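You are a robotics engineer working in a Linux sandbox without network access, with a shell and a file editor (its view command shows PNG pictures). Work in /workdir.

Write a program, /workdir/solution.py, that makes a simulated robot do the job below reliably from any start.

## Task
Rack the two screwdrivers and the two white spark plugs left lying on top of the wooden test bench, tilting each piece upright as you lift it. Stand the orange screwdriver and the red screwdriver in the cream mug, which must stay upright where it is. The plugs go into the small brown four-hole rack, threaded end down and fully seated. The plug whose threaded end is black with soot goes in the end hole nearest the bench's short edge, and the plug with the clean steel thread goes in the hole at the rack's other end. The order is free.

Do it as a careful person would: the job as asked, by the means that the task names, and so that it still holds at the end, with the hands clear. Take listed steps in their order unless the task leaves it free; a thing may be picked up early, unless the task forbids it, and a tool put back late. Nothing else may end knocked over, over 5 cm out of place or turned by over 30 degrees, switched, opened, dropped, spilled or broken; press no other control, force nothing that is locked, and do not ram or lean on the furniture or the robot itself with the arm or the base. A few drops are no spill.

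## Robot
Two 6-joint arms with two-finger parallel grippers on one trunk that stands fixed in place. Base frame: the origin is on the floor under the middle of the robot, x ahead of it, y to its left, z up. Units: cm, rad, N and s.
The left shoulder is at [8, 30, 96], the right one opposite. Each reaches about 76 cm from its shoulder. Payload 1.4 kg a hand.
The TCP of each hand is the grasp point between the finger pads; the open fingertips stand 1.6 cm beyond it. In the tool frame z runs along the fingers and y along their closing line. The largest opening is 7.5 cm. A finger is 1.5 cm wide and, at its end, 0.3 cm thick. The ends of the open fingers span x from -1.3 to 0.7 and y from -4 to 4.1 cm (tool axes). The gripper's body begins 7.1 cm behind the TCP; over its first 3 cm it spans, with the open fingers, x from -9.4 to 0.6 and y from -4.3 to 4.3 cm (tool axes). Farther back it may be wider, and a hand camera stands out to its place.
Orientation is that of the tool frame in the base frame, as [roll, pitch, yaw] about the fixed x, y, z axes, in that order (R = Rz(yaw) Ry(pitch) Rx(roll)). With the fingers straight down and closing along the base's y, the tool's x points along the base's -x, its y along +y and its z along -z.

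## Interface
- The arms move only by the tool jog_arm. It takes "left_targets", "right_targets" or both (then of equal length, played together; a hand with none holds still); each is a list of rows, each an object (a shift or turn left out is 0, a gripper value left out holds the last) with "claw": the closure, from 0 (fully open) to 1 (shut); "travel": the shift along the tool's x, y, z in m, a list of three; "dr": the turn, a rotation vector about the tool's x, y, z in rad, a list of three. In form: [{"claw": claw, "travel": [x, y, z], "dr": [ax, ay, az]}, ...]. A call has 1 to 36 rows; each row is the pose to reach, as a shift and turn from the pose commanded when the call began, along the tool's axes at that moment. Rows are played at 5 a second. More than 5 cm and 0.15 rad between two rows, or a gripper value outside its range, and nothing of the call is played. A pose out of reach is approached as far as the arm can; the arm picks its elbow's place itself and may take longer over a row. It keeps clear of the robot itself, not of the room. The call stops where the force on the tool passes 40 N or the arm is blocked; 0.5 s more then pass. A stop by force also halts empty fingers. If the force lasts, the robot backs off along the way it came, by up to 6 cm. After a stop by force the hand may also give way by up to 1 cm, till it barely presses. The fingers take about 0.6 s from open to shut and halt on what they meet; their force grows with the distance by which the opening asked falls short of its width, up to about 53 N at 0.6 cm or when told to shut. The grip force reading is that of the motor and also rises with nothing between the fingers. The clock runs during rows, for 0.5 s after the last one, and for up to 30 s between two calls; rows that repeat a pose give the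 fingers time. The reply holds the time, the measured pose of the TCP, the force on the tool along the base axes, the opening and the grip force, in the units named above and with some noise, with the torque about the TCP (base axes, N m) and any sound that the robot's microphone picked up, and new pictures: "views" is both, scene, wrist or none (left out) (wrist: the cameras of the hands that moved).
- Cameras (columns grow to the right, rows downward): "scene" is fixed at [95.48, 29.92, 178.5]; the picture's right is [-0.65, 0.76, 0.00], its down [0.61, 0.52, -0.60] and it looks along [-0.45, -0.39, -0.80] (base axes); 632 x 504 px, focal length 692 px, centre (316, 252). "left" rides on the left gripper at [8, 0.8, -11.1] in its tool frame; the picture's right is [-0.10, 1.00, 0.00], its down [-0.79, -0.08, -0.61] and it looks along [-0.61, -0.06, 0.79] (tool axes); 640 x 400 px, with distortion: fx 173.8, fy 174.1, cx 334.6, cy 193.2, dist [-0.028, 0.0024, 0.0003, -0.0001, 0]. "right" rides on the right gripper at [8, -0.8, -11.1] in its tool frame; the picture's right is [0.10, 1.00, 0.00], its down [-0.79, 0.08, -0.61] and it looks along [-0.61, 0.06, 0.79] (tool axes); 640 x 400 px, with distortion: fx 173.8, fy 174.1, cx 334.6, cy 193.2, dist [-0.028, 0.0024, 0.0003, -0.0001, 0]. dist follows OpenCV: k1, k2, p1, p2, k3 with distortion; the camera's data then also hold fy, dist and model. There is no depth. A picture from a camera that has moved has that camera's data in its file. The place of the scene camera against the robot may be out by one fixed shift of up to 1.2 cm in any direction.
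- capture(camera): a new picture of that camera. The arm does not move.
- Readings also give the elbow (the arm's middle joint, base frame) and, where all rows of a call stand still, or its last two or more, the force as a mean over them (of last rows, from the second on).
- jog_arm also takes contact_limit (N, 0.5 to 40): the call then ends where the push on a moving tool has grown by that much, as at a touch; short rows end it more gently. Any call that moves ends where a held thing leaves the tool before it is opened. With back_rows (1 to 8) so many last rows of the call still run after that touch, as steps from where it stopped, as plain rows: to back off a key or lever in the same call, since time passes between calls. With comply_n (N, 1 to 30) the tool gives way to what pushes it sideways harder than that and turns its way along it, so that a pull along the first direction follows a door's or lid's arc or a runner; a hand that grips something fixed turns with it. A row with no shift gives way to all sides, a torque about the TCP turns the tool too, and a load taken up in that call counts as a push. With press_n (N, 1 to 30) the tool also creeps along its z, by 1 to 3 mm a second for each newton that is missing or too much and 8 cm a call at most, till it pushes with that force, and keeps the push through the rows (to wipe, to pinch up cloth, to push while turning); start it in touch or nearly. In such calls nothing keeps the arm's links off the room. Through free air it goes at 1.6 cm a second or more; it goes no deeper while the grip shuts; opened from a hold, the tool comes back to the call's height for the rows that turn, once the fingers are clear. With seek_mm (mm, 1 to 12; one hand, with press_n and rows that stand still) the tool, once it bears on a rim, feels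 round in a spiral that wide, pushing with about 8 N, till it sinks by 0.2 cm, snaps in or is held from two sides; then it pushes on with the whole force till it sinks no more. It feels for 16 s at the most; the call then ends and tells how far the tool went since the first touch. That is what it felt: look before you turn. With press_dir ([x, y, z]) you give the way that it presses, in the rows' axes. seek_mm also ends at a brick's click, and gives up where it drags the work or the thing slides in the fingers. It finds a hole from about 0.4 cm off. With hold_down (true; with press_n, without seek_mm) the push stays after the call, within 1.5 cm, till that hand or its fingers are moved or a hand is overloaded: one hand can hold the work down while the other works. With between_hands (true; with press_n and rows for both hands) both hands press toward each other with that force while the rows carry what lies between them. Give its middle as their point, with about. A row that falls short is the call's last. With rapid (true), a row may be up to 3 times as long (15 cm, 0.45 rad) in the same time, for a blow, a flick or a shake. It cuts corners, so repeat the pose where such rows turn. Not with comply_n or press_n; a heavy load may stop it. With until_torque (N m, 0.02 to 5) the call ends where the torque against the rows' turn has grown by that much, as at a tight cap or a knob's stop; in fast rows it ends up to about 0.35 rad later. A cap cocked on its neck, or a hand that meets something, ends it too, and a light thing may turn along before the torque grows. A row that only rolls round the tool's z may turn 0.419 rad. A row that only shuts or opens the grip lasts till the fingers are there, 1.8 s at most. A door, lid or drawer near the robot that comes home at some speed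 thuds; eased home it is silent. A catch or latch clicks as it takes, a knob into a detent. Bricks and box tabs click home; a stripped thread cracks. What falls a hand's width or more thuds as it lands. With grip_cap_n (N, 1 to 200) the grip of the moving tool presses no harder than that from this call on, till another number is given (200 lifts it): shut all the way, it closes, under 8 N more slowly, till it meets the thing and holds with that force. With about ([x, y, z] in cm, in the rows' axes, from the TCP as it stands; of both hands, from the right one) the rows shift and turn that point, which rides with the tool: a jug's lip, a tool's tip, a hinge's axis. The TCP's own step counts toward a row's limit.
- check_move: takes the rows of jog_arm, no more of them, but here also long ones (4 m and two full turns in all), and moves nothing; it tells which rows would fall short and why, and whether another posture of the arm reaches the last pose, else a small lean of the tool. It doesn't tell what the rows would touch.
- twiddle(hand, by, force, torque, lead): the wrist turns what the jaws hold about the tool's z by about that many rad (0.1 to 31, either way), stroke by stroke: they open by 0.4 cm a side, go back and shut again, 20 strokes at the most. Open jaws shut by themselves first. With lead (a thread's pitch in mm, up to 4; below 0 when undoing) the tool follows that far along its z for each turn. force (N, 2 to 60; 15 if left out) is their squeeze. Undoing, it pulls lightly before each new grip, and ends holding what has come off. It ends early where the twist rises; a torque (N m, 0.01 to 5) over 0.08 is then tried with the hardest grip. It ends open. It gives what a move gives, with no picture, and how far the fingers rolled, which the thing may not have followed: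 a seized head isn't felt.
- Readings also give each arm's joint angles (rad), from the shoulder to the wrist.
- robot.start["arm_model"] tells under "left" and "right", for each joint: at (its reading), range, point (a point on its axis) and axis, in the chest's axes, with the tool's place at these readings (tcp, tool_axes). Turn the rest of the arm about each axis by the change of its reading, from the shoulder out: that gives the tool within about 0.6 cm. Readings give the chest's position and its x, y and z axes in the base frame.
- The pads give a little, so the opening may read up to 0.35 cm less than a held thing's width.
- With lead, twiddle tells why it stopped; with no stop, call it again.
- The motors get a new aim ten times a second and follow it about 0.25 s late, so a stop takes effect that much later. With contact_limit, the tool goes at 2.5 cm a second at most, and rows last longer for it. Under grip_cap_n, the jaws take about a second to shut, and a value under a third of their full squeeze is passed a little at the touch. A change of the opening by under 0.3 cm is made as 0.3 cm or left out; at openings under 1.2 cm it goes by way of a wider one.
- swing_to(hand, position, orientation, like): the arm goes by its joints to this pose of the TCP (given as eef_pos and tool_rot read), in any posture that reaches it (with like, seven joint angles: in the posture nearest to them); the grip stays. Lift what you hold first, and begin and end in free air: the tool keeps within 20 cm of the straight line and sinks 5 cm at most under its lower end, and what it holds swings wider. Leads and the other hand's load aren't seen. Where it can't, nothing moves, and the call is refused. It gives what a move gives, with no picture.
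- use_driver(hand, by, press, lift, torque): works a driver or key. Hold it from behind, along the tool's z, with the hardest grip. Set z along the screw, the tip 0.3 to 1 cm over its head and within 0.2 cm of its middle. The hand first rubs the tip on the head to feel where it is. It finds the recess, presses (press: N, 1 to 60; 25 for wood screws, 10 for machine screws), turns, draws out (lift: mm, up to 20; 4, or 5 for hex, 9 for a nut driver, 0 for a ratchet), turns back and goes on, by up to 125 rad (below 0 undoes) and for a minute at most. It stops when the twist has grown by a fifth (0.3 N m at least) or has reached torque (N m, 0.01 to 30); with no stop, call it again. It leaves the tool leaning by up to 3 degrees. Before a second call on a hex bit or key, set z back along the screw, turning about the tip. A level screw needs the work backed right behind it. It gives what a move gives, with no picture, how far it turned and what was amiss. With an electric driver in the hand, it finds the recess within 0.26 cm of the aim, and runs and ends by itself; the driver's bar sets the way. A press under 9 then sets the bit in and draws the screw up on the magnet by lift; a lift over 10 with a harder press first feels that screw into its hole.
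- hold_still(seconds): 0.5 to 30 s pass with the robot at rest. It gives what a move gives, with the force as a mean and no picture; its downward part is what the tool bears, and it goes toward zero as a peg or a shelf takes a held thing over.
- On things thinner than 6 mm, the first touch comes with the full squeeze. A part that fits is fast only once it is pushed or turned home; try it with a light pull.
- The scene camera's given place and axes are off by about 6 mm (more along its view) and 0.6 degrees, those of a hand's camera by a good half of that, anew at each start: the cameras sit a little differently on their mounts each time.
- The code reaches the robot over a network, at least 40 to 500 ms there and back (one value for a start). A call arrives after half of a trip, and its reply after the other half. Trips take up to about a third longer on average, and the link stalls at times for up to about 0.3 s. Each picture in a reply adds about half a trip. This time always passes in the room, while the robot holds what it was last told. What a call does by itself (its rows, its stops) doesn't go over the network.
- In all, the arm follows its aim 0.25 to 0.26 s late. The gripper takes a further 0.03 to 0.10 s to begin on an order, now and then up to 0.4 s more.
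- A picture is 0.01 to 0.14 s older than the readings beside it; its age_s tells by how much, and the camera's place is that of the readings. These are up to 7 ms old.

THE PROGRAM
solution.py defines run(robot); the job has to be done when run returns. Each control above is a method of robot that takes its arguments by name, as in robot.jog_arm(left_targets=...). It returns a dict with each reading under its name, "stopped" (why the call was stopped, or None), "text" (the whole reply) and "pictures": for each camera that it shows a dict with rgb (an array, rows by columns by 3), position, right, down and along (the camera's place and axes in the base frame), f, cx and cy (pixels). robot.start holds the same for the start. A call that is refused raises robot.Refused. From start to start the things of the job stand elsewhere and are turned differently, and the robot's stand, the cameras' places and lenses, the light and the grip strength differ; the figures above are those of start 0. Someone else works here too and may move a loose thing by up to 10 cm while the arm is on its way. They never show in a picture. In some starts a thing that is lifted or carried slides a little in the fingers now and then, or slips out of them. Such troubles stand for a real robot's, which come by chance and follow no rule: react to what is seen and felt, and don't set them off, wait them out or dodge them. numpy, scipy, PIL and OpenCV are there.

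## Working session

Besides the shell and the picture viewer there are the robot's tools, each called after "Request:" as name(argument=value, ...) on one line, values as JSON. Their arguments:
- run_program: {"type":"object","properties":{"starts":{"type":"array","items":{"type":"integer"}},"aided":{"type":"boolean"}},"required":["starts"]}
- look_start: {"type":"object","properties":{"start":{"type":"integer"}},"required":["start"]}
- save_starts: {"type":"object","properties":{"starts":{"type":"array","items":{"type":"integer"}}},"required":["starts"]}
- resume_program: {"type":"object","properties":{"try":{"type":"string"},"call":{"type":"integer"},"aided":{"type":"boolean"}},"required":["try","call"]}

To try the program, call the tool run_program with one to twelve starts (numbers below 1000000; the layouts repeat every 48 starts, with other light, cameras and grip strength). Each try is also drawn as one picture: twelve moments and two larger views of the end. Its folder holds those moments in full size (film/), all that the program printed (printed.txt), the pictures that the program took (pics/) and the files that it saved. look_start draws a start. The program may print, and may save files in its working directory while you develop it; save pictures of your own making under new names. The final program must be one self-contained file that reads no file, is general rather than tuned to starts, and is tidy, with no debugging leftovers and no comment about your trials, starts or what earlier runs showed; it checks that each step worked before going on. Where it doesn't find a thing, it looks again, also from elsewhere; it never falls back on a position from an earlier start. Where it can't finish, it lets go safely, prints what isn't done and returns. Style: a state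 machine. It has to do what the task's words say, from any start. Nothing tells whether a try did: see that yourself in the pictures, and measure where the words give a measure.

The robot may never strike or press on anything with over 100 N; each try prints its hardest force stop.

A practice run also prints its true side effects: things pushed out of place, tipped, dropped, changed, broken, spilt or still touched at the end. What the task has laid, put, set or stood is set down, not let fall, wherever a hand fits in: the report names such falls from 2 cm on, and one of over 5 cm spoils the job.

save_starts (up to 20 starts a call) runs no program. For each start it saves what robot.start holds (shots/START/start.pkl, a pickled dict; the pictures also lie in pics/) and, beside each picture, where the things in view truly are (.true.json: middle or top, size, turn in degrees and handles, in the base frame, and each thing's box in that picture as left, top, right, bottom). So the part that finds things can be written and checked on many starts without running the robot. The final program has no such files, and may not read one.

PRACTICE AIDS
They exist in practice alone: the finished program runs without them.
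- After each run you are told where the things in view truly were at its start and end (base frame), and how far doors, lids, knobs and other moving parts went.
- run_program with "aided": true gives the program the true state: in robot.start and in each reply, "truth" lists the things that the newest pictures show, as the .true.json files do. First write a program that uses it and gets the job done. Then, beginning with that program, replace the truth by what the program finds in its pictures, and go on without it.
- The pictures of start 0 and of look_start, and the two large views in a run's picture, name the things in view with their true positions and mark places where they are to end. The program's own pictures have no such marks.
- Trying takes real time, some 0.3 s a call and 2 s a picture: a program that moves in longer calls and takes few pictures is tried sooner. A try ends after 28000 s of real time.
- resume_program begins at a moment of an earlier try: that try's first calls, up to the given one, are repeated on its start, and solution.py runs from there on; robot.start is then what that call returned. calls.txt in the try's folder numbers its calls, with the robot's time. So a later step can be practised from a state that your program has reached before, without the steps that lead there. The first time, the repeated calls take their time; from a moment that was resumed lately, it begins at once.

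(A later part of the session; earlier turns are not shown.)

Request:
run_program(starts=[120,82,83,84,85,87,88,89,90,91,92,93], aided=true)

```text
start 120: the program ran to its end; ended at 499 s after 199 calls; force stops 0; side effects: none; picture: runs/022_start120/film.png
truly, at the start (base frame, cm): spare spark plug middle [57.0, -6.0, 87.0], turned 1.0 degrees; fourth plug rack hole top [64.5, 12.0, 87.2], turned 0.0 degrees; short screwdriver middle [49.6, -11.5, 87.3], turned 88.0 degrees; mug middle [68.5, 1.1, 90.7], turned 176.0 degrees; short screwdriver middle [53.9, -21.9, 87.3], turned 135.0 degrees; fouled spark plug middle [45.0, -4.1, 87.0], turned 0.0 degrees; first plug rack hole top [49.5, 12.0, 87.2], turned 0.0 degrees; plug tester power switch middle [59.0, 30.9, 90.0], turned to -0.0 degrees (shut 0.0, open 50.0); plug tester spark button middle [67.0, 32.2, 91.2], slid to -0.0 (shut 0.0, open 0.5); hitch ball middle [72.0, 23.0, 91.4], turned 0.0 degrees; test bench lamp drawer middle [70.0, -8.7, 63.3], slid to 0.0 (shut 0.0, open 35.9)
truly, at the end (base frame, cm): spare spark plug middle [64.5, 12.2, 91.3], turned 54.0 degrees; fourth plug rack hole top [64.5, 12.0, 87.2], turned 0.0 degrees; short screwdriver middle [71.5, 0.8, 94.2], turned 131.0 degrees; mug middle [68.5, 1.1, 90.7], turned 176.0 degrees; short screwdriver middle [69.7, -0.9, 95.1], turned 67.0 degrees; fouled spark plug middle [49.6, 11.9, 91.3], turned 90.0 degrees; first plug rack hole top [49.5, 12.0, 87.2], turned 0.0 degrees; plug tester blast button middle [51.0, 32.2, 91.2], slid to -0.0 (shut 0.0, open 0.5); plug tester power switch middle [59.0, 30.9, 90.0], turned to -0.0 degrees (shut 0.0, open 50.0); plug tester spark button middle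 [67.0, 32.2, 91.2], slid to -0.0 (shut 0.0, open 0.5)
truly, parts that move: plug tester power switch turns from 0 (shut) to 50 (open) degrees: -0 at the start, -0 to -0 on the way, -0 at the end; plug tester spark button slides from 0 (shut) to 5 (open) mm: -0 at the start, -0 to -0 on the way, -0 at the end; test bench lamp drawer slides from 0 (shut) to 359 (open) mm: 0 at the start, 0 to 0 on the way, 0 at the end; plug tester blast button slides from 0 (shut) to 5 (open) mm: -0 at the start, -0 to -0 on the way, -0 at the end; lamp tester power switch turns from 0 (shut) to 50 (open) degrees: -0 at the start, -0 to -0 on the way, -0 at the end; lamp tester circuit dial turns from 0 (shut) to 135 (open) degrees: 0 at the start, 0 to 0 on the way, 0 at the end; test bench spark plug drawer slides from 0 (shut) to 359 (open) mm: 0 at the start, 0 to 0 on the way, 0 at the end
grip was interrupted: stopped in row 6 (right hand): the held thing left the tool; the commanded pose is now the measured one
All four pieces are in place.

start 82: the program ran to its end; ended at 613 s after 265 calls; force stops 0; side effects: none; picture: runs/022_start82/film.png
truly, at the start (base frame, cm): spare spark plug middle [57.0, -1.0, 87.0], turned 1.0 degrees; fourth plug rack hole top [64.5, 17.0, 87.2], turned 0.0 degrees; short screwdriver middle [49.6, -6.5, 87.3], turned 88.0 degrees; mug middle [75.6, 0.6, 90.7], turned -6.0 degrees; short screwdriver middle [56.7, -16.6, 87.3], turned 124.0 degrees; fouled spark plug middle [45.0, 0.9, 87.0], turned 0.0 degrees; first plug rack hole top [49.5, 17.0, 87.2], turned 0.0 degrees; plug tester blast button middle [51.0, 37.2, 91.2], slid to -0.0 (shut 0.0, open 0.5); plug tester power switch middle [59.0, 35.9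, 90.0], turned to -0.0 degrees (shut 0.0, open 50.0); plug tester spark button middle [67.0, 37.2, 91.2], slid to -0.0 (shut 0.0, open 0.5); hitch ball middle [72.0, 28.0, 91.4], turned 0.0 degrees; test bench spark plug drawer middle [70.0, -3.7, 73.8], slid to 0.0 (shut 0.0, open 35.9)
truly, at the end (base frame, cm): spare spark plug middle [64.7, 16.8, 91.3], turned -40.0 degrees; fourth plug rack hole top [64.5, 17.0, 87.2], turned 0.0 degrees; short screwdriver middle [73.6, 2.0, 94.2], turned 144.0 degrees; mug middle [75.6, 0.6, 90.7], turned -6.0 degrees; short screwdriver middle [73.6, -1.2, 94.9], turned 116.0 degrees; fouled spark plug middle [49.5, 16.9, 91.3], turned 157.0 degrees; first plug rack hole top [49.5, 17.0, 87.2], turned 0.0 degrees; plug tester blast button middle [51.0, 37.2, 91.2], slid to -0.0 (shut 0.0, open 0.5); plug tester power switch middle [59.0, 35.9, 90.0], turned to -0.0 degrees (shut 0.0, open 50.0); plug tester spark button middle [67.0, 37.2, 91.2], slid to -0.0 (shut 0.0, open 0.5)
truly, parts that move: plug tester blast button slides from 0 (shut) to 5 (open) mm: -0 at the start, -0 to -0 on the way, -0 at the end; plug tester power switch turns from 0 (shut) to 50 (open) degrees: -0 at the start, -0 to -0 on the way, -0 at the end; plug tester spark button slides from 0 (shut) to 5 (open) mm: -0 at the start, -0 to -0 on the way, -0 at the end; test bench spark plug drawer slides from 0 (shut) to 359 (open) mm: 0 at the start, 0 to 0 on the way, 0 at the end; test bench lamp drawer slides from 0 (shut) to 359 (open) mm: 0 at the start, 0 to 0 on the way, 0 at the end; lamp tester power switch turns from 0 (shut) to 50 (open) degrees: -0 at the start, -0 to -0 on the way, -0 at the end; lamp tester circuit dial turns from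 0 (shut) to 135 (open) degrees: 0 at the start, 0 to 0 on the way, 0 at the end
carry was interrupted: stopped in row 8 (left hand): the held thing left the tool; the commanded pose is now the measured one
carry was interrupted: stopped in row 14 (right hand): the held thing left the tool; the commanded pose is now the measured one
All four pieces are in place.

start 83: the program ran to its end; ended at 394 s after 153 calls; force stops 0; side effects: none; picture: runs/022_start83/film.png
truly, at the start (base frame, cm): spare spark plug middle [57.0, -21.0, 87.0], turned 1.0 degrees; fourth plug rack hole top [64.5, -3.0, 87.2], turned 0.0 degrees; short screwdriver middle [49.6, -26.5, 87.3], turned 88.0 degrees; mug middle [83.7, -21.7, 90.7], turned 7.0 degrees; short screwdriver middle [56.5, -38.2, 87.3], turned 150.0 degrees; fouled spark plug middle [45.0, -19.1, 87.0], turned 0.0 degrees; first plug rack hole top [49.5, -3.0, 87.2], turned 0.0 degrees; plug tester blast button middle [51.0, 17.2, 91.2], slid to -0.0 (shut 0.0, open 0.5); plug tester power switch middle [59.0, 15.9, 90.0], turned to -0.0 degrees (shut 0.0, open 50.0); plug tester spark button middle [67.0, 17.2, 91.2], slid to -0.0 (shut 0.0, open 0.5)
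truly, at the end (base frame, cm): spare spark plug middle [64.6, -2.9, 91.3], turned 103.0 degrees; fourth plug rack hole top [64.5, -3.0, 87.2], turned 0.0 degrees; short screwdriver middle [81.0, -23.4, 94.4], turned 73.0 degrees; mug middle [83.7, -21.7, 90.7], turned 7.0 degrees; short screwdriver middle [81.5, -20.6, 94.2], turned -177.0 degrees; fouled spark plug middle [49.5, -3.0, 91.3], turned 91.0 degrees; first plug rack hole top [49.5, -3.0, 87.2], turned 0.0 degrees; plug tester blast button middle [51.0, 17.2, 91.2], slid to -0.0 (shut 0.0, open 0.5); plug tester power switch middle [59.0, 15.9, 90.0], turned to -0.0 degrees (shut 0.0, open 50.0)
truly, parts that move: plug tester blast button slides from 0 (shut) to 5 (open) mm: -0 at the start, -0 to -0 on the way, -0 at the end; plug tester power switch turns from 0 (shut) to 50 (open) degrees: -0 at the start, -0 to -0 on the way, -0 at the end; plug tester spark button slides from 0 (shut) to 5 (open) mm: -0 at the start, -0 to -0 on the way, -0 at the end; lamp tester power switch turns from 0 (shut) to 50 (open) degrees: -0 at the start, -0 to -0 on the way, -0 at the end; lamp tester circuit dial turns from 0 (shut) to 135 (open) degrees: 0 at the start, 0 to 0 on the way, 0 at the end; test bench spark plug drawer slides from 0 (shut) to 359 (open) mm: 0 at the start, 0 to 0 on the way, 0 at the end; test bench lamp drawer slides from 0 (shut) to 359 (open) mm: 0 at the start, 0 to 0 on the way, 0 at the end
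All four pieces are in place.

start 84: the program ran to its end; ended at 477 s after 180 calls; force stops 0; side effects: none; picture: runs/022_start84/film.png
truly, at the start (base frame, cm): spare spark plug middle [57.0, -6.0, 87.0], turned 1.0 degrees; fourth plug rack hole top [64.5, 12.0, 87.2], turned 0.0 degrees; short screwdriver middle [49.6, -11.5, 87.3], turned 88.0 degrees; mug middle [65.9, -6.0, 90.7], turned -9.0 degrees; short screwdriver middle [52.1, -17.7, 87.3], turned 100.0 degrees; fouled spark plug middle [45.0, -4.1, 87.0], turned 0.0 degrees; first plug rack hole top [49.5, 12.0, 87.2], turned 0.0 degrees; plug tester power switch middle [59.0, 30.9, 90.0], turned to -0.0 degrees (shut 0.0, open 50.0); plug tester spark button middle [67.0, 32.2, 91.2], slid to -0.0 (shut 0.0, open 0.5); test bench spark plug drawer middle [70.0, -8.7, 73.8], slid to 0.0 (shut 0.0, open 35.9); hitch ball middle [72.0, 23.0, 91.4], turned 0.0 degrees; test bench lamp drawer middle [70.0, -8.7, 63.3], slid to 0.0 (shut 0.0, open 35.9)
truly, at the end (base frame, cm): spare spark plug middle [64.4, 12.0, 91.3], turned 114.0 degrees; fourth plug rack hole top [64.5, 12.0, 87.2], turned 0.0 degrees; short screwdriver middle [65.1, -5.1, 94.2], turned 77.0 degrees; mug middle [65.9, -6.0, 90.7], turned -9.0 degrees; short screwdriver middle [63.4, -7.5, 94.9], turned 54.0 degrees; fouled spark plug middle [49.7, 12.2, 91.3], turned 94.0 degrees; first plug rack hole top [49.5, 12.0, 87.2], turned 0.0 degrees; plug tester blast button middle [51.0, 32.2, 91.2], slid to -0.0 (shut 0.0, open 0.5); plug tester power switch middle [59.0, 30.9, 90.0], turned to -0.0 degrees (shut 0.0, open 50.0); plug tester spark button middle [67.0, 32.2, 91.2], slid to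 -0.0 (shut 0.0, open 0.5)
truly, parts that move: plug tester power switch turns from 0 (shut) to 50 (open) degrees: -0 at the start, -0 to -0 on the way, -0 at the end; plug tester spark button slides from 0 (shut) to 5 (open) mm: -0 at the start, -0 to -0 on the way, -0 at the end; test bench spark plug drawer slides from 0 (shut) to 359 (open) mm: 0 at the start, 0 to 0 on the way, 0 at the end; test bench lamp drawer slides from 0 (shut) to 359 (open) mm: 0 at the start, 0 to 0 on the way, 0 at the end; plug tester blast button slides from 0 (shut) to 5 (open) mm: -0 at the start, -0 to -0 on the way, -0 at the end; lamp tester power switch turns from 0 (shut) to 50 (open) degrees: -0 at the start, -0 to -0 on the way, -0 at the end; lamp tester circuit dial turns from 0 (shut) to 135 (open) degrees: 0 at the start, 0 to 0 on the way, 0 at the end
All four pieces are in place.

start 85: the program ran to its end; ended at 361 s after 152 calls; force stops 0; side effects: none; picture: runs/022_start85/film.png
truly, at the start (base frame, cm): spare spark plug middle [57.0, -21.0, 87.0], turned 1.0 degrees; fourth plug rack hole top [64.5, -3.0, 87.2], turned 0.0 degrees; short screwdriver middle [49.6, -26.5, 87.3], turned 88.0 degrees; mug middle [80.2, -14.4, 90.7], turned 24.0 degrees; short screwdriver middle [52.5, -35.0, 87.3], turned 90.0 degrees; fouled spark plug middle [45.0, -19.1, 87.0], turned 0.0 degrees; first plug rack hole top [49.5, -3.0, 87.2], turned 0.0 degrees; plug tester blast button middle [51.0, 17.2, 91.2], slid to -0.0 (shut 0.0, open 0.5); plug tester power switch middle [59.0, 15.9, 90.0], turned to -0.0 degrees (shut 0.0, open 50.0); plug tester spark button middle [67.0, 17.2, 91.2], slid to -0.0 (shut 0.0, open 0.5)
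truly, at the end (base frame, cm): spare spark plug middle [64.2, -3.0, 91.3], turned 105.0 degrees; fourth plug rack hole top [64.5, -3.0, 87.2], turned 0.0 degrees; short screwdriver middle [78.3, -13.6, 94.2], turned 172.0 degrees; mug middle [80.2, -14.3, 90.7], turned 22.0 degrees; short screwdriver middle [77.9, -16.5, 94.5], turned 116.0 degrees; fouled spark plug middle [49.6, -3.0, 91.3], turned 91.0 degrees; first plug rack hole top [49.5, -3.0, 87.2], turned 0.0 degrees; plug tester blast button middle [51.0, 17.2, 91.2], slid to -0.0 (shut 0.0, open 0.5); plug tester power switch middle [59.0, 15.9, 90.0], turned to -0.0 degrees (shut 0.0, open 50.0)
truly, parts that move: plug tester blast button slides from 0 (shut) to 5 (open) mm: -0 at the start, -0 to -0 on the way, -0 at the end; plug tester power switch turns from 0 (shut) to 50 (open) degrees: -0 at the start, -0 to -0 on the way, -0 at the end; plug tester spark button slides from 0 (shut) to 5 (open) mm: -0 at the start, -0 to -0 on the way, -0 at the end; lamp tester power switch turns from 0 (shut) to 50 (open) degrees: -0 at the start, -0 to -0 on the way, -0 at the end; lamp tester circuit dial turns from 0 (shut) to 135 (open) degrees: 0 at the start, 0 to 0 on the way, 0 at the end; test bench spark plug drawer slides from 0 (shut) to 359 (open) mm: 0 at the start, 0 to 0 on the way, 0 at the end
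All four pieces are in place.

start 87: the program ran to its end; ended at 590 s after 229 calls; force stops 0; side effects: none; picture: runs/022_start87/film.png
truly, at the start (base frame, cm): spare spark plug middle [57.0, -11.0, 87.0], turned 1.0 degrees; fourth plug rack hole top [64.5, 7.0, 87.2], turned 0.0 degrees; short screwdriver middle [49.6, -16.5, 87.3], turned 88.0 degrees; mug middle [80.0, -20.0, 90.7], turned -159.0 degrees; short screwdriver middle [56.0, -28.5, 87.3], turned 135.0 degrees; fouled spark plug middle [45.0, -9.1, 87.0], turned 0.0 degrees; first plug rack hole top [49.5, 7.0, 87.2], turned 0.0 degrees; plug tester blast button middle [51.0, 27.2, 91.2], slid to -0.0 (shut 0.0, open 0.5); plug tester power switch middle [59.0, 25.9, 90.0], turned to -0.0 degrees (shut 0.0, open 50.0); plug tester spark button middle [67.0, 27.2, 91.2], slid to -0.0 (shut 0.0, open 0.5); hitch ball middle [72.0, 18.0, 91.4], turned 0.0 degrees
truly, at the end (base frame, cm): spare spark plug middle [64.4, 6.9, 91.3], turned 100.0 degrees; fourth plug rack hole top [64.5, 7.0, 87.2], turned 0.0 degrees; short screwdriver middle [80.5, -18.7, 94.2], turned 42.0 degrees; mug middle [79.9, -20.0, 90.7], turned -162.0 degrees; short screwdriver middle [81.8, -21.3, 94.5], turned -69.0 degrees; fouled spark plug middle [49.8, 7.0, 91.3], turned -45.0 degrees; first plug rack hole top [49.5, 7.0, 87.2], turned 0.0 degrees; plug tester blast button middle [51.0, 27.2, 91.2], slid to -0.0 (shut 0.0, open 0.5); plug tester power switch middle [59.0, 25.9, 90.0], turned to -0.0 degrees (shut 0.0, open 50.0); plug tester spark button middle [67.0, 27.2, 91.2], slid to -0.0 (shut 0.0, open 0.5)
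truly, parts that move: plug tester blast button slides from 0 (shut) to 5 (open) mm: -0 at the start, -0 to -0 on the way, -0 at the end; plug tester power switch turns from 0 (shut) to 50 (open) degrees: -0 at the start, -0 to -0 on the way, -0 at the end; plug tester spark button slides from 0 (shut) to 5 (open) mm: -0 at the start, -0 to -0 on the way, -0 at the end; lamp tester power switch turns from 0 (shut) to 50 (open) degrees: -0 at the start, -0 to -0 on the way, -0 at the end; lamp tester circuit dial turns from 0 (shut) to 135 (open) degrees: 0 at the start, 0 to 0 on the way, 0 at the end; test bench spark plug drawer slides from 0 (shut) to 359 (open) mm: 0 at the start, 0 to 0 on the way, 0 at the end; test bench lamp drawer slides from 0 (shut) to 359 (open) mm: 0 at the start, 0 to 0 on the way, 0 at the end
grip was interrupted: stopped in row 6 (right hand): the held thing left the tool; the commanded pose is now the measured one
grip was interrupted: stopped in row 6 (right hand): the held thing left the tool; the commanded pose is now the measured one
carry was interrupted: stopped in row 16 (right hand): the held thing left the tool; the commanded pose is now the measured one
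All four pieces are in place.

start 88: the program ran to its end; ended at 434 s after 201 calls; force stops 0; side effects: none; picture: runs/022_start88/film.png
truly, at the start (base frame, cm): spare spark plug middle [57.0, -21.0, 87.0], turned 1.0 degrees; fourth plug rack hole top [64.5, -3.0, 87.2], turned 0.0 degrees; short screwdriver middle [49.6, -26.5, 87.3], turned 88.0 degrees; mug middle [81.7, -22.8, 90.7], turned -137.0 degrees; short screwdriver middle [54.6, -37.5, 87.3], turned 110.0 degrees; fouled spark plug middle [45.0, -19.1, 87.0], turned 0.0 degrees; first plug rack hole top [49.5, -3.0, 87.2], turned 0.0 degrees; plug tester blast button middle [51.0, 17.2, 91.2], slid to -0.0 (shut 0.0, open 0.5); plug tester power switch middle [59.0, 15.9, 90.0], turned to -0.0 degrees (shut 0.0, open 50.0); plug tester spark button middle [67.0, 17.2, 91.2], slid to -0.0 (shut 0.0, open 0.5)
truly, at the end (base frame, cm): spare spark plug middle [64.3, -3.0, 91.3], turned 104.0 degrees; fourth plug rack hole top [64.5, -3.0, 87.2], turned 0.0 degrees; short screwdriver middle [82.1, -20.8, 94.2], turned 42.0 degrees; mug middle [81.7, -22.8, 90.7], turned -136.0 degrees; short screwdriver middle [83.1, -23.5, 94.5], turned 165.0 degrees; fouled spark plug middle [49.6, -2.9, 91.3], turned 55.0 degrees; first plug rack hole top [49.5, -3.0, 87.2], turned 0.0 degrees; plug tester blast button middle [51.0, 17.2, 91.2], slid to -0.0 (shut 0.0, open 0.5); plug tester power switch middle [59.0, 15.9, 90.0], turned to -0.0 degrees (shut 0.0, open 50.0)
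truly, parts that move: plug tester blast button slides from 0 (shut) to 5 (open) mm: -0 at the start, -0 to -0 on the way, -0 at the end; plug tester power switch turns from 0 (shut) to 50 (open) degrees: -0 at the start, -0 to -0 on the way, -0 at the end; plug tester spark button slides from 0 (shut) to 5 (open) mm: -0 at the start, -0 to -0 on the way, -0 at the end; lamp tester power switch turns from 0 (shut) to 50 (open) degrees: -0 at the start, -0 to -0 on the way, -0 at the end; lamp tester circuit dial turns from 0 (shut) to 135 (open) degrees: 0 at the start, 0 to 0 on the way, 0 at the end; test bench spark plug drawer slides from 0 (shut) to 359 (open) mm: 0 at the start, 0 to 0 on the way, 0 at the end; test bench lamp drawer slides from 0 (shut) to 359 (open) mm: 0 at the start, 0 to 0 on the way, 0 at the end
grip was interrupted: stopped in row 6 (right hand): the held thing left the tool; the commanded pose is now the measured one
grip was interrupted: stopped in row 1 (right hand): the held thing left the tool; the commanded pose is now the measured one
All four pieces are in place.

start 89: the program ran to its end; ended at 479 s after 172 calls; force stops 0; side effects: none; picture: runs/022_start89/film.png
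truly, at the start (base frame, cm): spare spark plug middle [57.0, -6.0, 87.0], turned 1.0 degrees; fourth plug rack hole top [64.5, 12.0, 87.2], turned 0.0 degrees; short screwdriver middle [49.6, -11.5, 87.3], turned 88.0 degrees; mug middle [71.4, -15.1, 90.7], turned -170.0 degrees; short screwdriver middle [51.4, -27.1, 87.3], turned 96.0 degrees; fouled spark plug middle [45.0, -4.1, 87.0], turned 0.0 degrees; first plug rack hole top [49.5, 12.0, 87.2], turned 0.0 degrees; plug tester power switch middle [59.0, 30.9, 90.0], turned to -0.0 degrees (shut 0.0, open 50.0); plug tester spark button middle [67.0, 32.2, 91.2], slid to -0.0 (shut 0.0, open 0.5); hitch ball middle [72.0, 23.0, 91.4], turned 0.0 degrees; test bench lamp drawer middle [70.0, -8.7, 63.3], slid to 0.0 (shut 0.0, open 35.9)
truly, at the end (base frame, cm): spare spark plug middle [64.6, 12.2, 91.3], turned 107.0 degrees; fourth plug rack hole top [64.5, 12.0, 87.2], turned 0.0 degrees; short screwdriver middle [73.9, -13.8, 94.2], turned 82.0 degrees; mug middle [71.4, -15.1, 90.7], turned -170.0 degrees; short screwdriver middle [71.7, -15.9, 94.5], turned -8.0 degrees; fouled spark plug middle [49.7, 12.1, 91.3], turned 93.0 degrees; first plug rack hole top [49.5, 12.0, 87.2], turned 0.0 degrees; plug tester power switch middle [59.0, 30.9, 90.0], turned to -0.0 degrees (shut 0.0, open 50.0); plug tester spark button middle [67.0, 32.2, 91.2], slid to -0.0 (shut 0.0, open 0.5)
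truly, parts that move: plug tester power switch turns from 0 (shut) to 50 (open) degrees: -0 at the start, -0 to -0 on the way, -0 at the end; plug tester spark button slides from 0 (shut) to 5 (open) mm: -0 at the start, -0 to -0 on the way, -0 at the end; test bench lamp drawer slides from 0 (shut) to 359 (open) mm: 0 at the start, 0 to 0 on the way, 0 at the end; plug tester blast button slides from 0 (shut) to 5 (open) mm: -0 at the start, -0 to -0 on the way, -0 at the end; lamp tester power switch turns from 0 (shut) to 50 (open) degrees: -0 at the start, -0 to -0 on the way, -0 at the end; lamp tester circuit dial turns from 0 (shut) to 135 (open) degrees: 0 at the start, 0 to 0 on the way, 0 at the end
carry was interrupted: stopped in row 10 (right hand): the held thing left the tool; the commanded pose is now the measured one
All four pieces are in place.

start 90: the program ran to its end; ended at 572 s after 241 calls; force stops 0; side effects: none; picture: runs/022_start90/film.png
truly, at the start (base frame, cm): spare spark plug middle [57.0, -1.0, 87.0], turned 1.0 degrees; fourth plug rack hole top [64.5, 17.0, 87.2], turned 0.0 degrees; short screwdriver middle [49.6, -6.5, 87.3], turned 88.0 degrees; mug middle [80.1, -12.8, 90.7], turned -104.0 degrees; short screwdriver middle [55.9, -16.4, 87.3], turned 59.0 degrees; fouled spark plug middle [45.0, 0.9, 87.0], turned 0.0 degrees; first plug rack hole top [49.5, 17.0, 87.2], turned 0.0 degrees; plug tester spark button middle [67.0, 37.2, 91.2], slid to -0.0 (shut 0.0, open 0.5); hitch ball middle [72.0, 28.0, 91.4], turned 0.0 degrees; test bench spark plug drawer middle [70.0, -3.7, 73.8], slid to 0.0 (shut 0.0, open 35.9)
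truly, at the end (base frame, cm): spare spark plug middle [64.3, 17.2, 91.3], turned 47.0 degrees; fourth plug rack hole top [64.5, 17.0, 87.2], turned 0.0 degrees; short screwdriver middle [79.4, -11.7, 94.3], turned 149.0 degrees; mug middle [80.1, -12.8, 90.7], turned -104.0 degrees; short screwdriver middle [81.9, -12.4, 94.8], turned 92.0 degrees; fouled spark plug middle [49.8, 17.1, 91.3], turned 99.0 degrees; first plug rack hole top [49.5, 17.0, 87.2], turned 0.0 degrees; plug tester blast button middle [51.0, 37.2, 91.2], slid to -0.0 (shut 0.0, open 0.5); plug tester power switch middle [59.0, 35.9, 90.0], turned to -0.0 degrees (shut 0.0, open 50.0); plug tester spark button middle [67.0, 37.2, 91.2], slid to -0.0 (shut 0.0, open 0.5)
truly, parts that move: plug tester spark button slides from 0 (shut) to 5 (open) mm: -0 at the start, -0 to -0 on the way, -0 at the end; test bench spark plug drawer slides from 0 (shut) to 359 (open) mm: 0 at the start, 0 to 0 on the way, 0 at the end; plug tester blast button slides from 0 (shut) to 5 (open) mm: -0 at the start, -0 to -0 on the way, -0 at the end; plug tester power switch turns from 0 (shut) to 50 (open) degrees: -0 at the start, -0 to -0 on the way, -0 at the end; lamp tester circuit dial turns from 0 (shut) to 135 (open) degrees: 0 at the start, 0 to 0 on the way, 0 at the end; lamp tester power switch turns from 0 (shut) to 50 (open) degrees: -0 at the start, -0 to -0 on the way, -0 at the end
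Not done: orange screwdriver

start 91: the program ran to its end; ended at 429 s after 183 calls; force stops 0; side effects: none; picture: runs/022_start91/film.png
truly, at the start (base frame, cm): spare spark plug middle [57.0, -1.0, 87.0], turned 1.0 degrees; fourth plug rack hole top [64.5, 17.0, 87.2], turned 0.0 degrees; short screwdriver middle [49.6, -6.5, 87.3], turned 88.0 degrees; mug middle [76.0, 3.2, 90.7], turned 79.0 degrees; short screwdriver middle [56.6, -18.6, 87.3], turned -152.0 degrees; fouled spark plug middle [45.0, 0.9, 87.0], turned 0.0 degrees; first plug rack hole top [49.5, 17.0, 87.2], turned 0.0 degrees; plug tester blast button middle [51.0, 37.2, 91.2], slid to -0.0 (shut 0.0, open 0.5); plug tester power switch middle [59.0, 35.9, 90.0], turned to -0.0 degrees (shut 0.0, open 50.0); plug tester spark button middle [67.0, 37.2, 91.2], slid to -0.0 (shut 0.0, open 0.5); hitch ball middle [72.0, 28.0, 91.4], turned 0.0 degrees; test bench spark plug drawer middle [70.0, -3.7, 73.8], slid to 0.0 (shut 0.0, open 35.9)
truly, at the end (base frame, cm): spare spark plug middle [64.5, 17.0, 91.3], turned 47.0 degrees; fourth plug rack hole top [64.5, 17.0, 87.2], turned 0.0 degrees; short screwdriver middle [76.2, 3.1, 94.5], turned 66.0 degrees; mug middle [76.0, 3.2, 90.7], turned 79.0 degrees; short screwdriver middle [74.9, 0.3, 94.2], turned 101.0 degrees; fouled spark plug middle [49.6, 17.1, 91.3], turned 123.0 degrees; first plug rack hole top [49.5, 17.0, 87.2], turned 0.0 degrees; plug tester blast button middle [51.0, 37.2, 91.2], slid to -0.0 (shut 0.0, open 0.5); plug tester power switch middle [59.0, 35.9, 90.0], turned to -0.0 degrees (shut 0.0, open 50.0); plug tester spark button middle [67.0, 37.2, 91.2], slid to -0.0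 (shut 0.0, open 0.5)
truly, parts that move: plug tester blast button slides from 0 (shut) to 5 (open) mm: -0 at the start, -0 to -0 on the way, -0 at the end; plug tester power switch turns from 0 (shut) to 50 (open) degrees: -0 at the start, -0 to -0 on the way, -0 at the end; plug tester spark button slides from 0 (shut) to 5 (open) mm: -0 at the start, -0 to -0 on the way, -0 at the end; test bench spark plug drawer slides from 0 (shut) to 359 (open) mm: 0 at the start, 0 to 0 on the way, 0 at the end; test bench lamp drawer slides from 0 (shut) to 359 (open) mm: 0 at the start, 0 to 0 on the way, 0 at the end; lamp tester power switch turns from 0 (shut) to 50 (open) degrees: -0 at the start, -0 to -0 on the way, -0 at the end; lamp tester circuit dial turns from 0 (shut) to 135 (open) degrees: 0 at the start, 0 to 0 on the way, 0 at the end
All four pieces are in place.

start 92: the program ran to its end; ended at 629 s after 246 calls; force stops 0; side effects: none; picture: runs/022_start92/film.png
truly, at the start (base frame, cm): spare spark plug middle [57.0, -1.0, 87.0], turned 1.0 degrees; fourth plug rack hole top [64.5, 17.0, 87.2], turned 0.0 degrees; short screwdriver middle [49.6, -6.5, 87.3], turned 88.0 degrees; mug middle [75.6, 5.0, 90.7], turned -16.0 degrees; short screwdriver middle [58.7, -16.5, 87.3], turned -67.0 degrees; fouled spark plug middle [45.0, 0.9, 87.0], turned 0.0 degrees; first plug rack hole top [49.5, 17.0, 87.2], turned 0.0 degrees; plug tester power switch middle [59.0, 35.9, 90.0], turned to -0.0 degrees (shut 0.0, open 50.0); plug tester spark button middle [67.0, 37.2, 91.2], slid to -0.0 (shut 0.0, open 0.5); hitch ball middle [72.0, 28.0, 91.4], turned 0.0 degrees; test bench spark plug drawer middle [70.0, -3.7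, 73.8], slid to 0.0 (shut 0.0, open 35.9)
truly, at the end (base frame, cm): spare spark plug middle [64.5, 17.3, 91.3], turned 54.0 degrees; fourth plug rack hole top [64.5, 17.0, 87.2], turned 0.0 degrees; short screwdriver middle [73.8, 7.5, 95.1], turned 67.0 degrees; mug middle [75.6, 5.0, 90.7], turned -16.0 degrees; short screwdriver middle [73.0, 4.6, 94.2], turned 139.0 degrees; fouled spark plug middle [49.7, 17.1, 91.3], turned 98.0 degrees; first plug rack hole top [49.5, 17.0, 87.2], turned 0.0 degrees; plug tester blast button middle [51.0, 37.2, 91.2], slid to -0.0 (shut 0.0, open 0.5); plug tester power switch middle [59.0, 35.9, 90.0], turned to -0.0 degrees (shut 0.0, open 50.0); plug tester spark button middle [67.0, 37.2, 91.2], slid to -0.0 (shut 0.0, open 0.5)
truly, parts that move: plug tester power switch turns from 0 (shut) to 50 (open) degrees: -0 at the start, -0 to -0 on the way, -0 at the end; plug tester spark button slides from 0 (shut) to 5 (open) mm: -0 at the start, -0 to -0 on the way, -0 at the end; test bench spark plug drawer slides from 0 (shut) to 359 (open) mm: 0 at the start, 0 to 0 on the way, 0 at the end; plug tester blast button slides from 0 (shut) to 5 (open) mm: -0 at the start, -0 to -0 on the way, -0 at the end; lamp tester circuit dial turns from 0 (shut) to 135 (open) degrees: 0 at the start, 0 to 0 on the way, 0 at the end; lamp tester power switch turns from 0 (shut) to 50 (open) degrees: -0 at the start, -0 to -0 on the way, -0 at the end
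grip was interrupted: stopped in row 6 (right hand): the held thing left the tool; the commanded pose is now the measured one
All four pieces are in place.

start 93: the program ran to its end; ended at 538 s after 202 calls; force stops 0; side effects: none; picture: runs/022_start93/film.png
truly, at the start (base frame, cm): spare spark plug middle [57.0, -6.0, 87.0], turned 1.0 degrees; fourth plug rack hole top [64.5, 12.0, 87.2], turned 0.0 degrees; short screwdriver middle [49.6, -11.5, 87.3], turned 88.0 degrees; mug middle [74.3, 0.2, 90.7], turned 103.0 degrees; short screwdriver middle [55.4, -25.9, 87.3], turned 112.0 degrees; fouled spark plug middle [45.0, -4.1, 87.0], turned 0.0 degrees; first plug rack hole top [49.5, 12.0, 87.2], turned 0.0 degrees; plug tester blast button middle [51.0, 32.2, 91.2], slid to -0.0 (shut 0.0, open 0.5); plug tester power switch middle [59.0, 30.9, 90.0], turned to -0.0 degrees (shut 0.0, open 50.0); plug tester spark button middle [67.0, 32.2, 91.2], slid to -0.0 (shut 0.0, open 0.5); test bench spark plug drawer middle [70.0, -8.7, 73.8], slid to 0.0 (shut 0.0, open 35.9); hitch ball middle [72.0, 23.0, 91.4], turned 0.0 degrees; test bench lamp drawer middle [70.0, -8.7, 63.3], slid to 0.0 (shut 0.0, open 35.9)
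truly, at the end (base frame, cm): spare spark plug middle [64.5, 12.1, 91.3], turned 114.0 degrees; fourth plug rack hole top [64.5, 12.0, 87.2], turned 0.0 degrees; short screwdriver middle [75.4, -2.5, 94.2], turned 82.0 degrees; mug middle [74.3, 0.2, 90.7], turned 104.0 degrees; short screwdriver middle [73.0, -0.7, 94.9], turned 99.0 degrees; fouled spark plug middle [49.6, 12.2, 91.3], turned 98.0 degrees; first plug rack hole top [49.5, 12.0, 87.2], turned 0.0 degrees; plug tester blast button middle [51.0, 32.2, 91.2], slid to -0.0 (shut 0.0, open 0.5); plug tester power switch middle [59.0, 30.9, 90.0], turned to -0.0 degrees (shut 0.0, open 50.0); plug tester spark button middle [67.0, 32.2, 91.2], slid to -0.0 (shut 0.0, open 0.5)
truly, parts that move: plug tester blast button slides from 0 (shut) to 5 (open) mm: -0 at the start, -0 to -0 on the way, -0 at the end; plug tester power switch turns from 0 (shut) to 50 (open) degrees: -0 at the start, -0 to -0 on the way, -0 at the end; plug tester spark button slides from 0 (shut) to 5 (open) mm: -0 at the start, -0 to -0 on the way, -0 at the end; test bench spark plug drawer slides from 0 (shut) to 359 (open) mm: 0 at the start, 0 to 0 on the way, 0 at the end; test bench lamp drawer slides from 0 (shut) to 359 (open) mm: 0 at the start, 0 to 0 on the way, 0 at the end; lamp tester power switch turns from 0 (shut) to 50 (open) degrees: -0 at the start, -0 to -0 on the way, -0 at the end; lamp tester circuit dial turns from 0 (shut) to 135 (open) degrees: 0 at the start, 0 to 0 on the way, 0 at the end
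All four pieces are in place.
```

```bash
cd /workdir; ls; ls runs | tail -30; wc -l dev/src/*; cat dev/build.py
```

```text
dev
pics
runs
shots
solution.py
start0
020_start65
020_start66
020_start67
020_start68
020_start71
020_start86
021_start69
021_start70
021_start72
021_start73
021_start74
021_start75
021_start76
021_start77
021_start78
021_start79
021_start80
021_start81
022_start120
022_start82
022_start83
022_start84
022_start85
022_start87
022_start88
022_start89
022_start90
022_start91
022_start92
022_start93
   183 dev/src/1_geometry.py
   354 dev/src/2_calibration.py
   328 dev/src/3_find.py
   381 dev/src/4_plan.py
    99 dev/src/5_arm.py
   224 dev/src/6_bench.py
   439 dev/src/7_job.py
  2008 total
import glob,sys,re
def source(dev=True):
    t=''.join(open(f).read() for f in sorted(glob.glob('/workdir/dev/src/[0-9]_*.py')))
    if not dev: t=''.join(l for l in t.splitlines(True) if not l.rstrip().endswith('# dev'))
    return t.rstrip()+'\n'
open('/workdir/dev/sol.py','w').write(source())
if __name__=='__main__':
    mode=sys.argv[1] if len(sys.argv)>1 else 'none'
    if mode=='final': open('/workdir/solution.py','w').write(source(False))
    elif mode!='none': open('/workdir/solution.py','w').write(source()+'\n\n'+open(f'/workdir/dev/shim_{mode}.py').read())
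```

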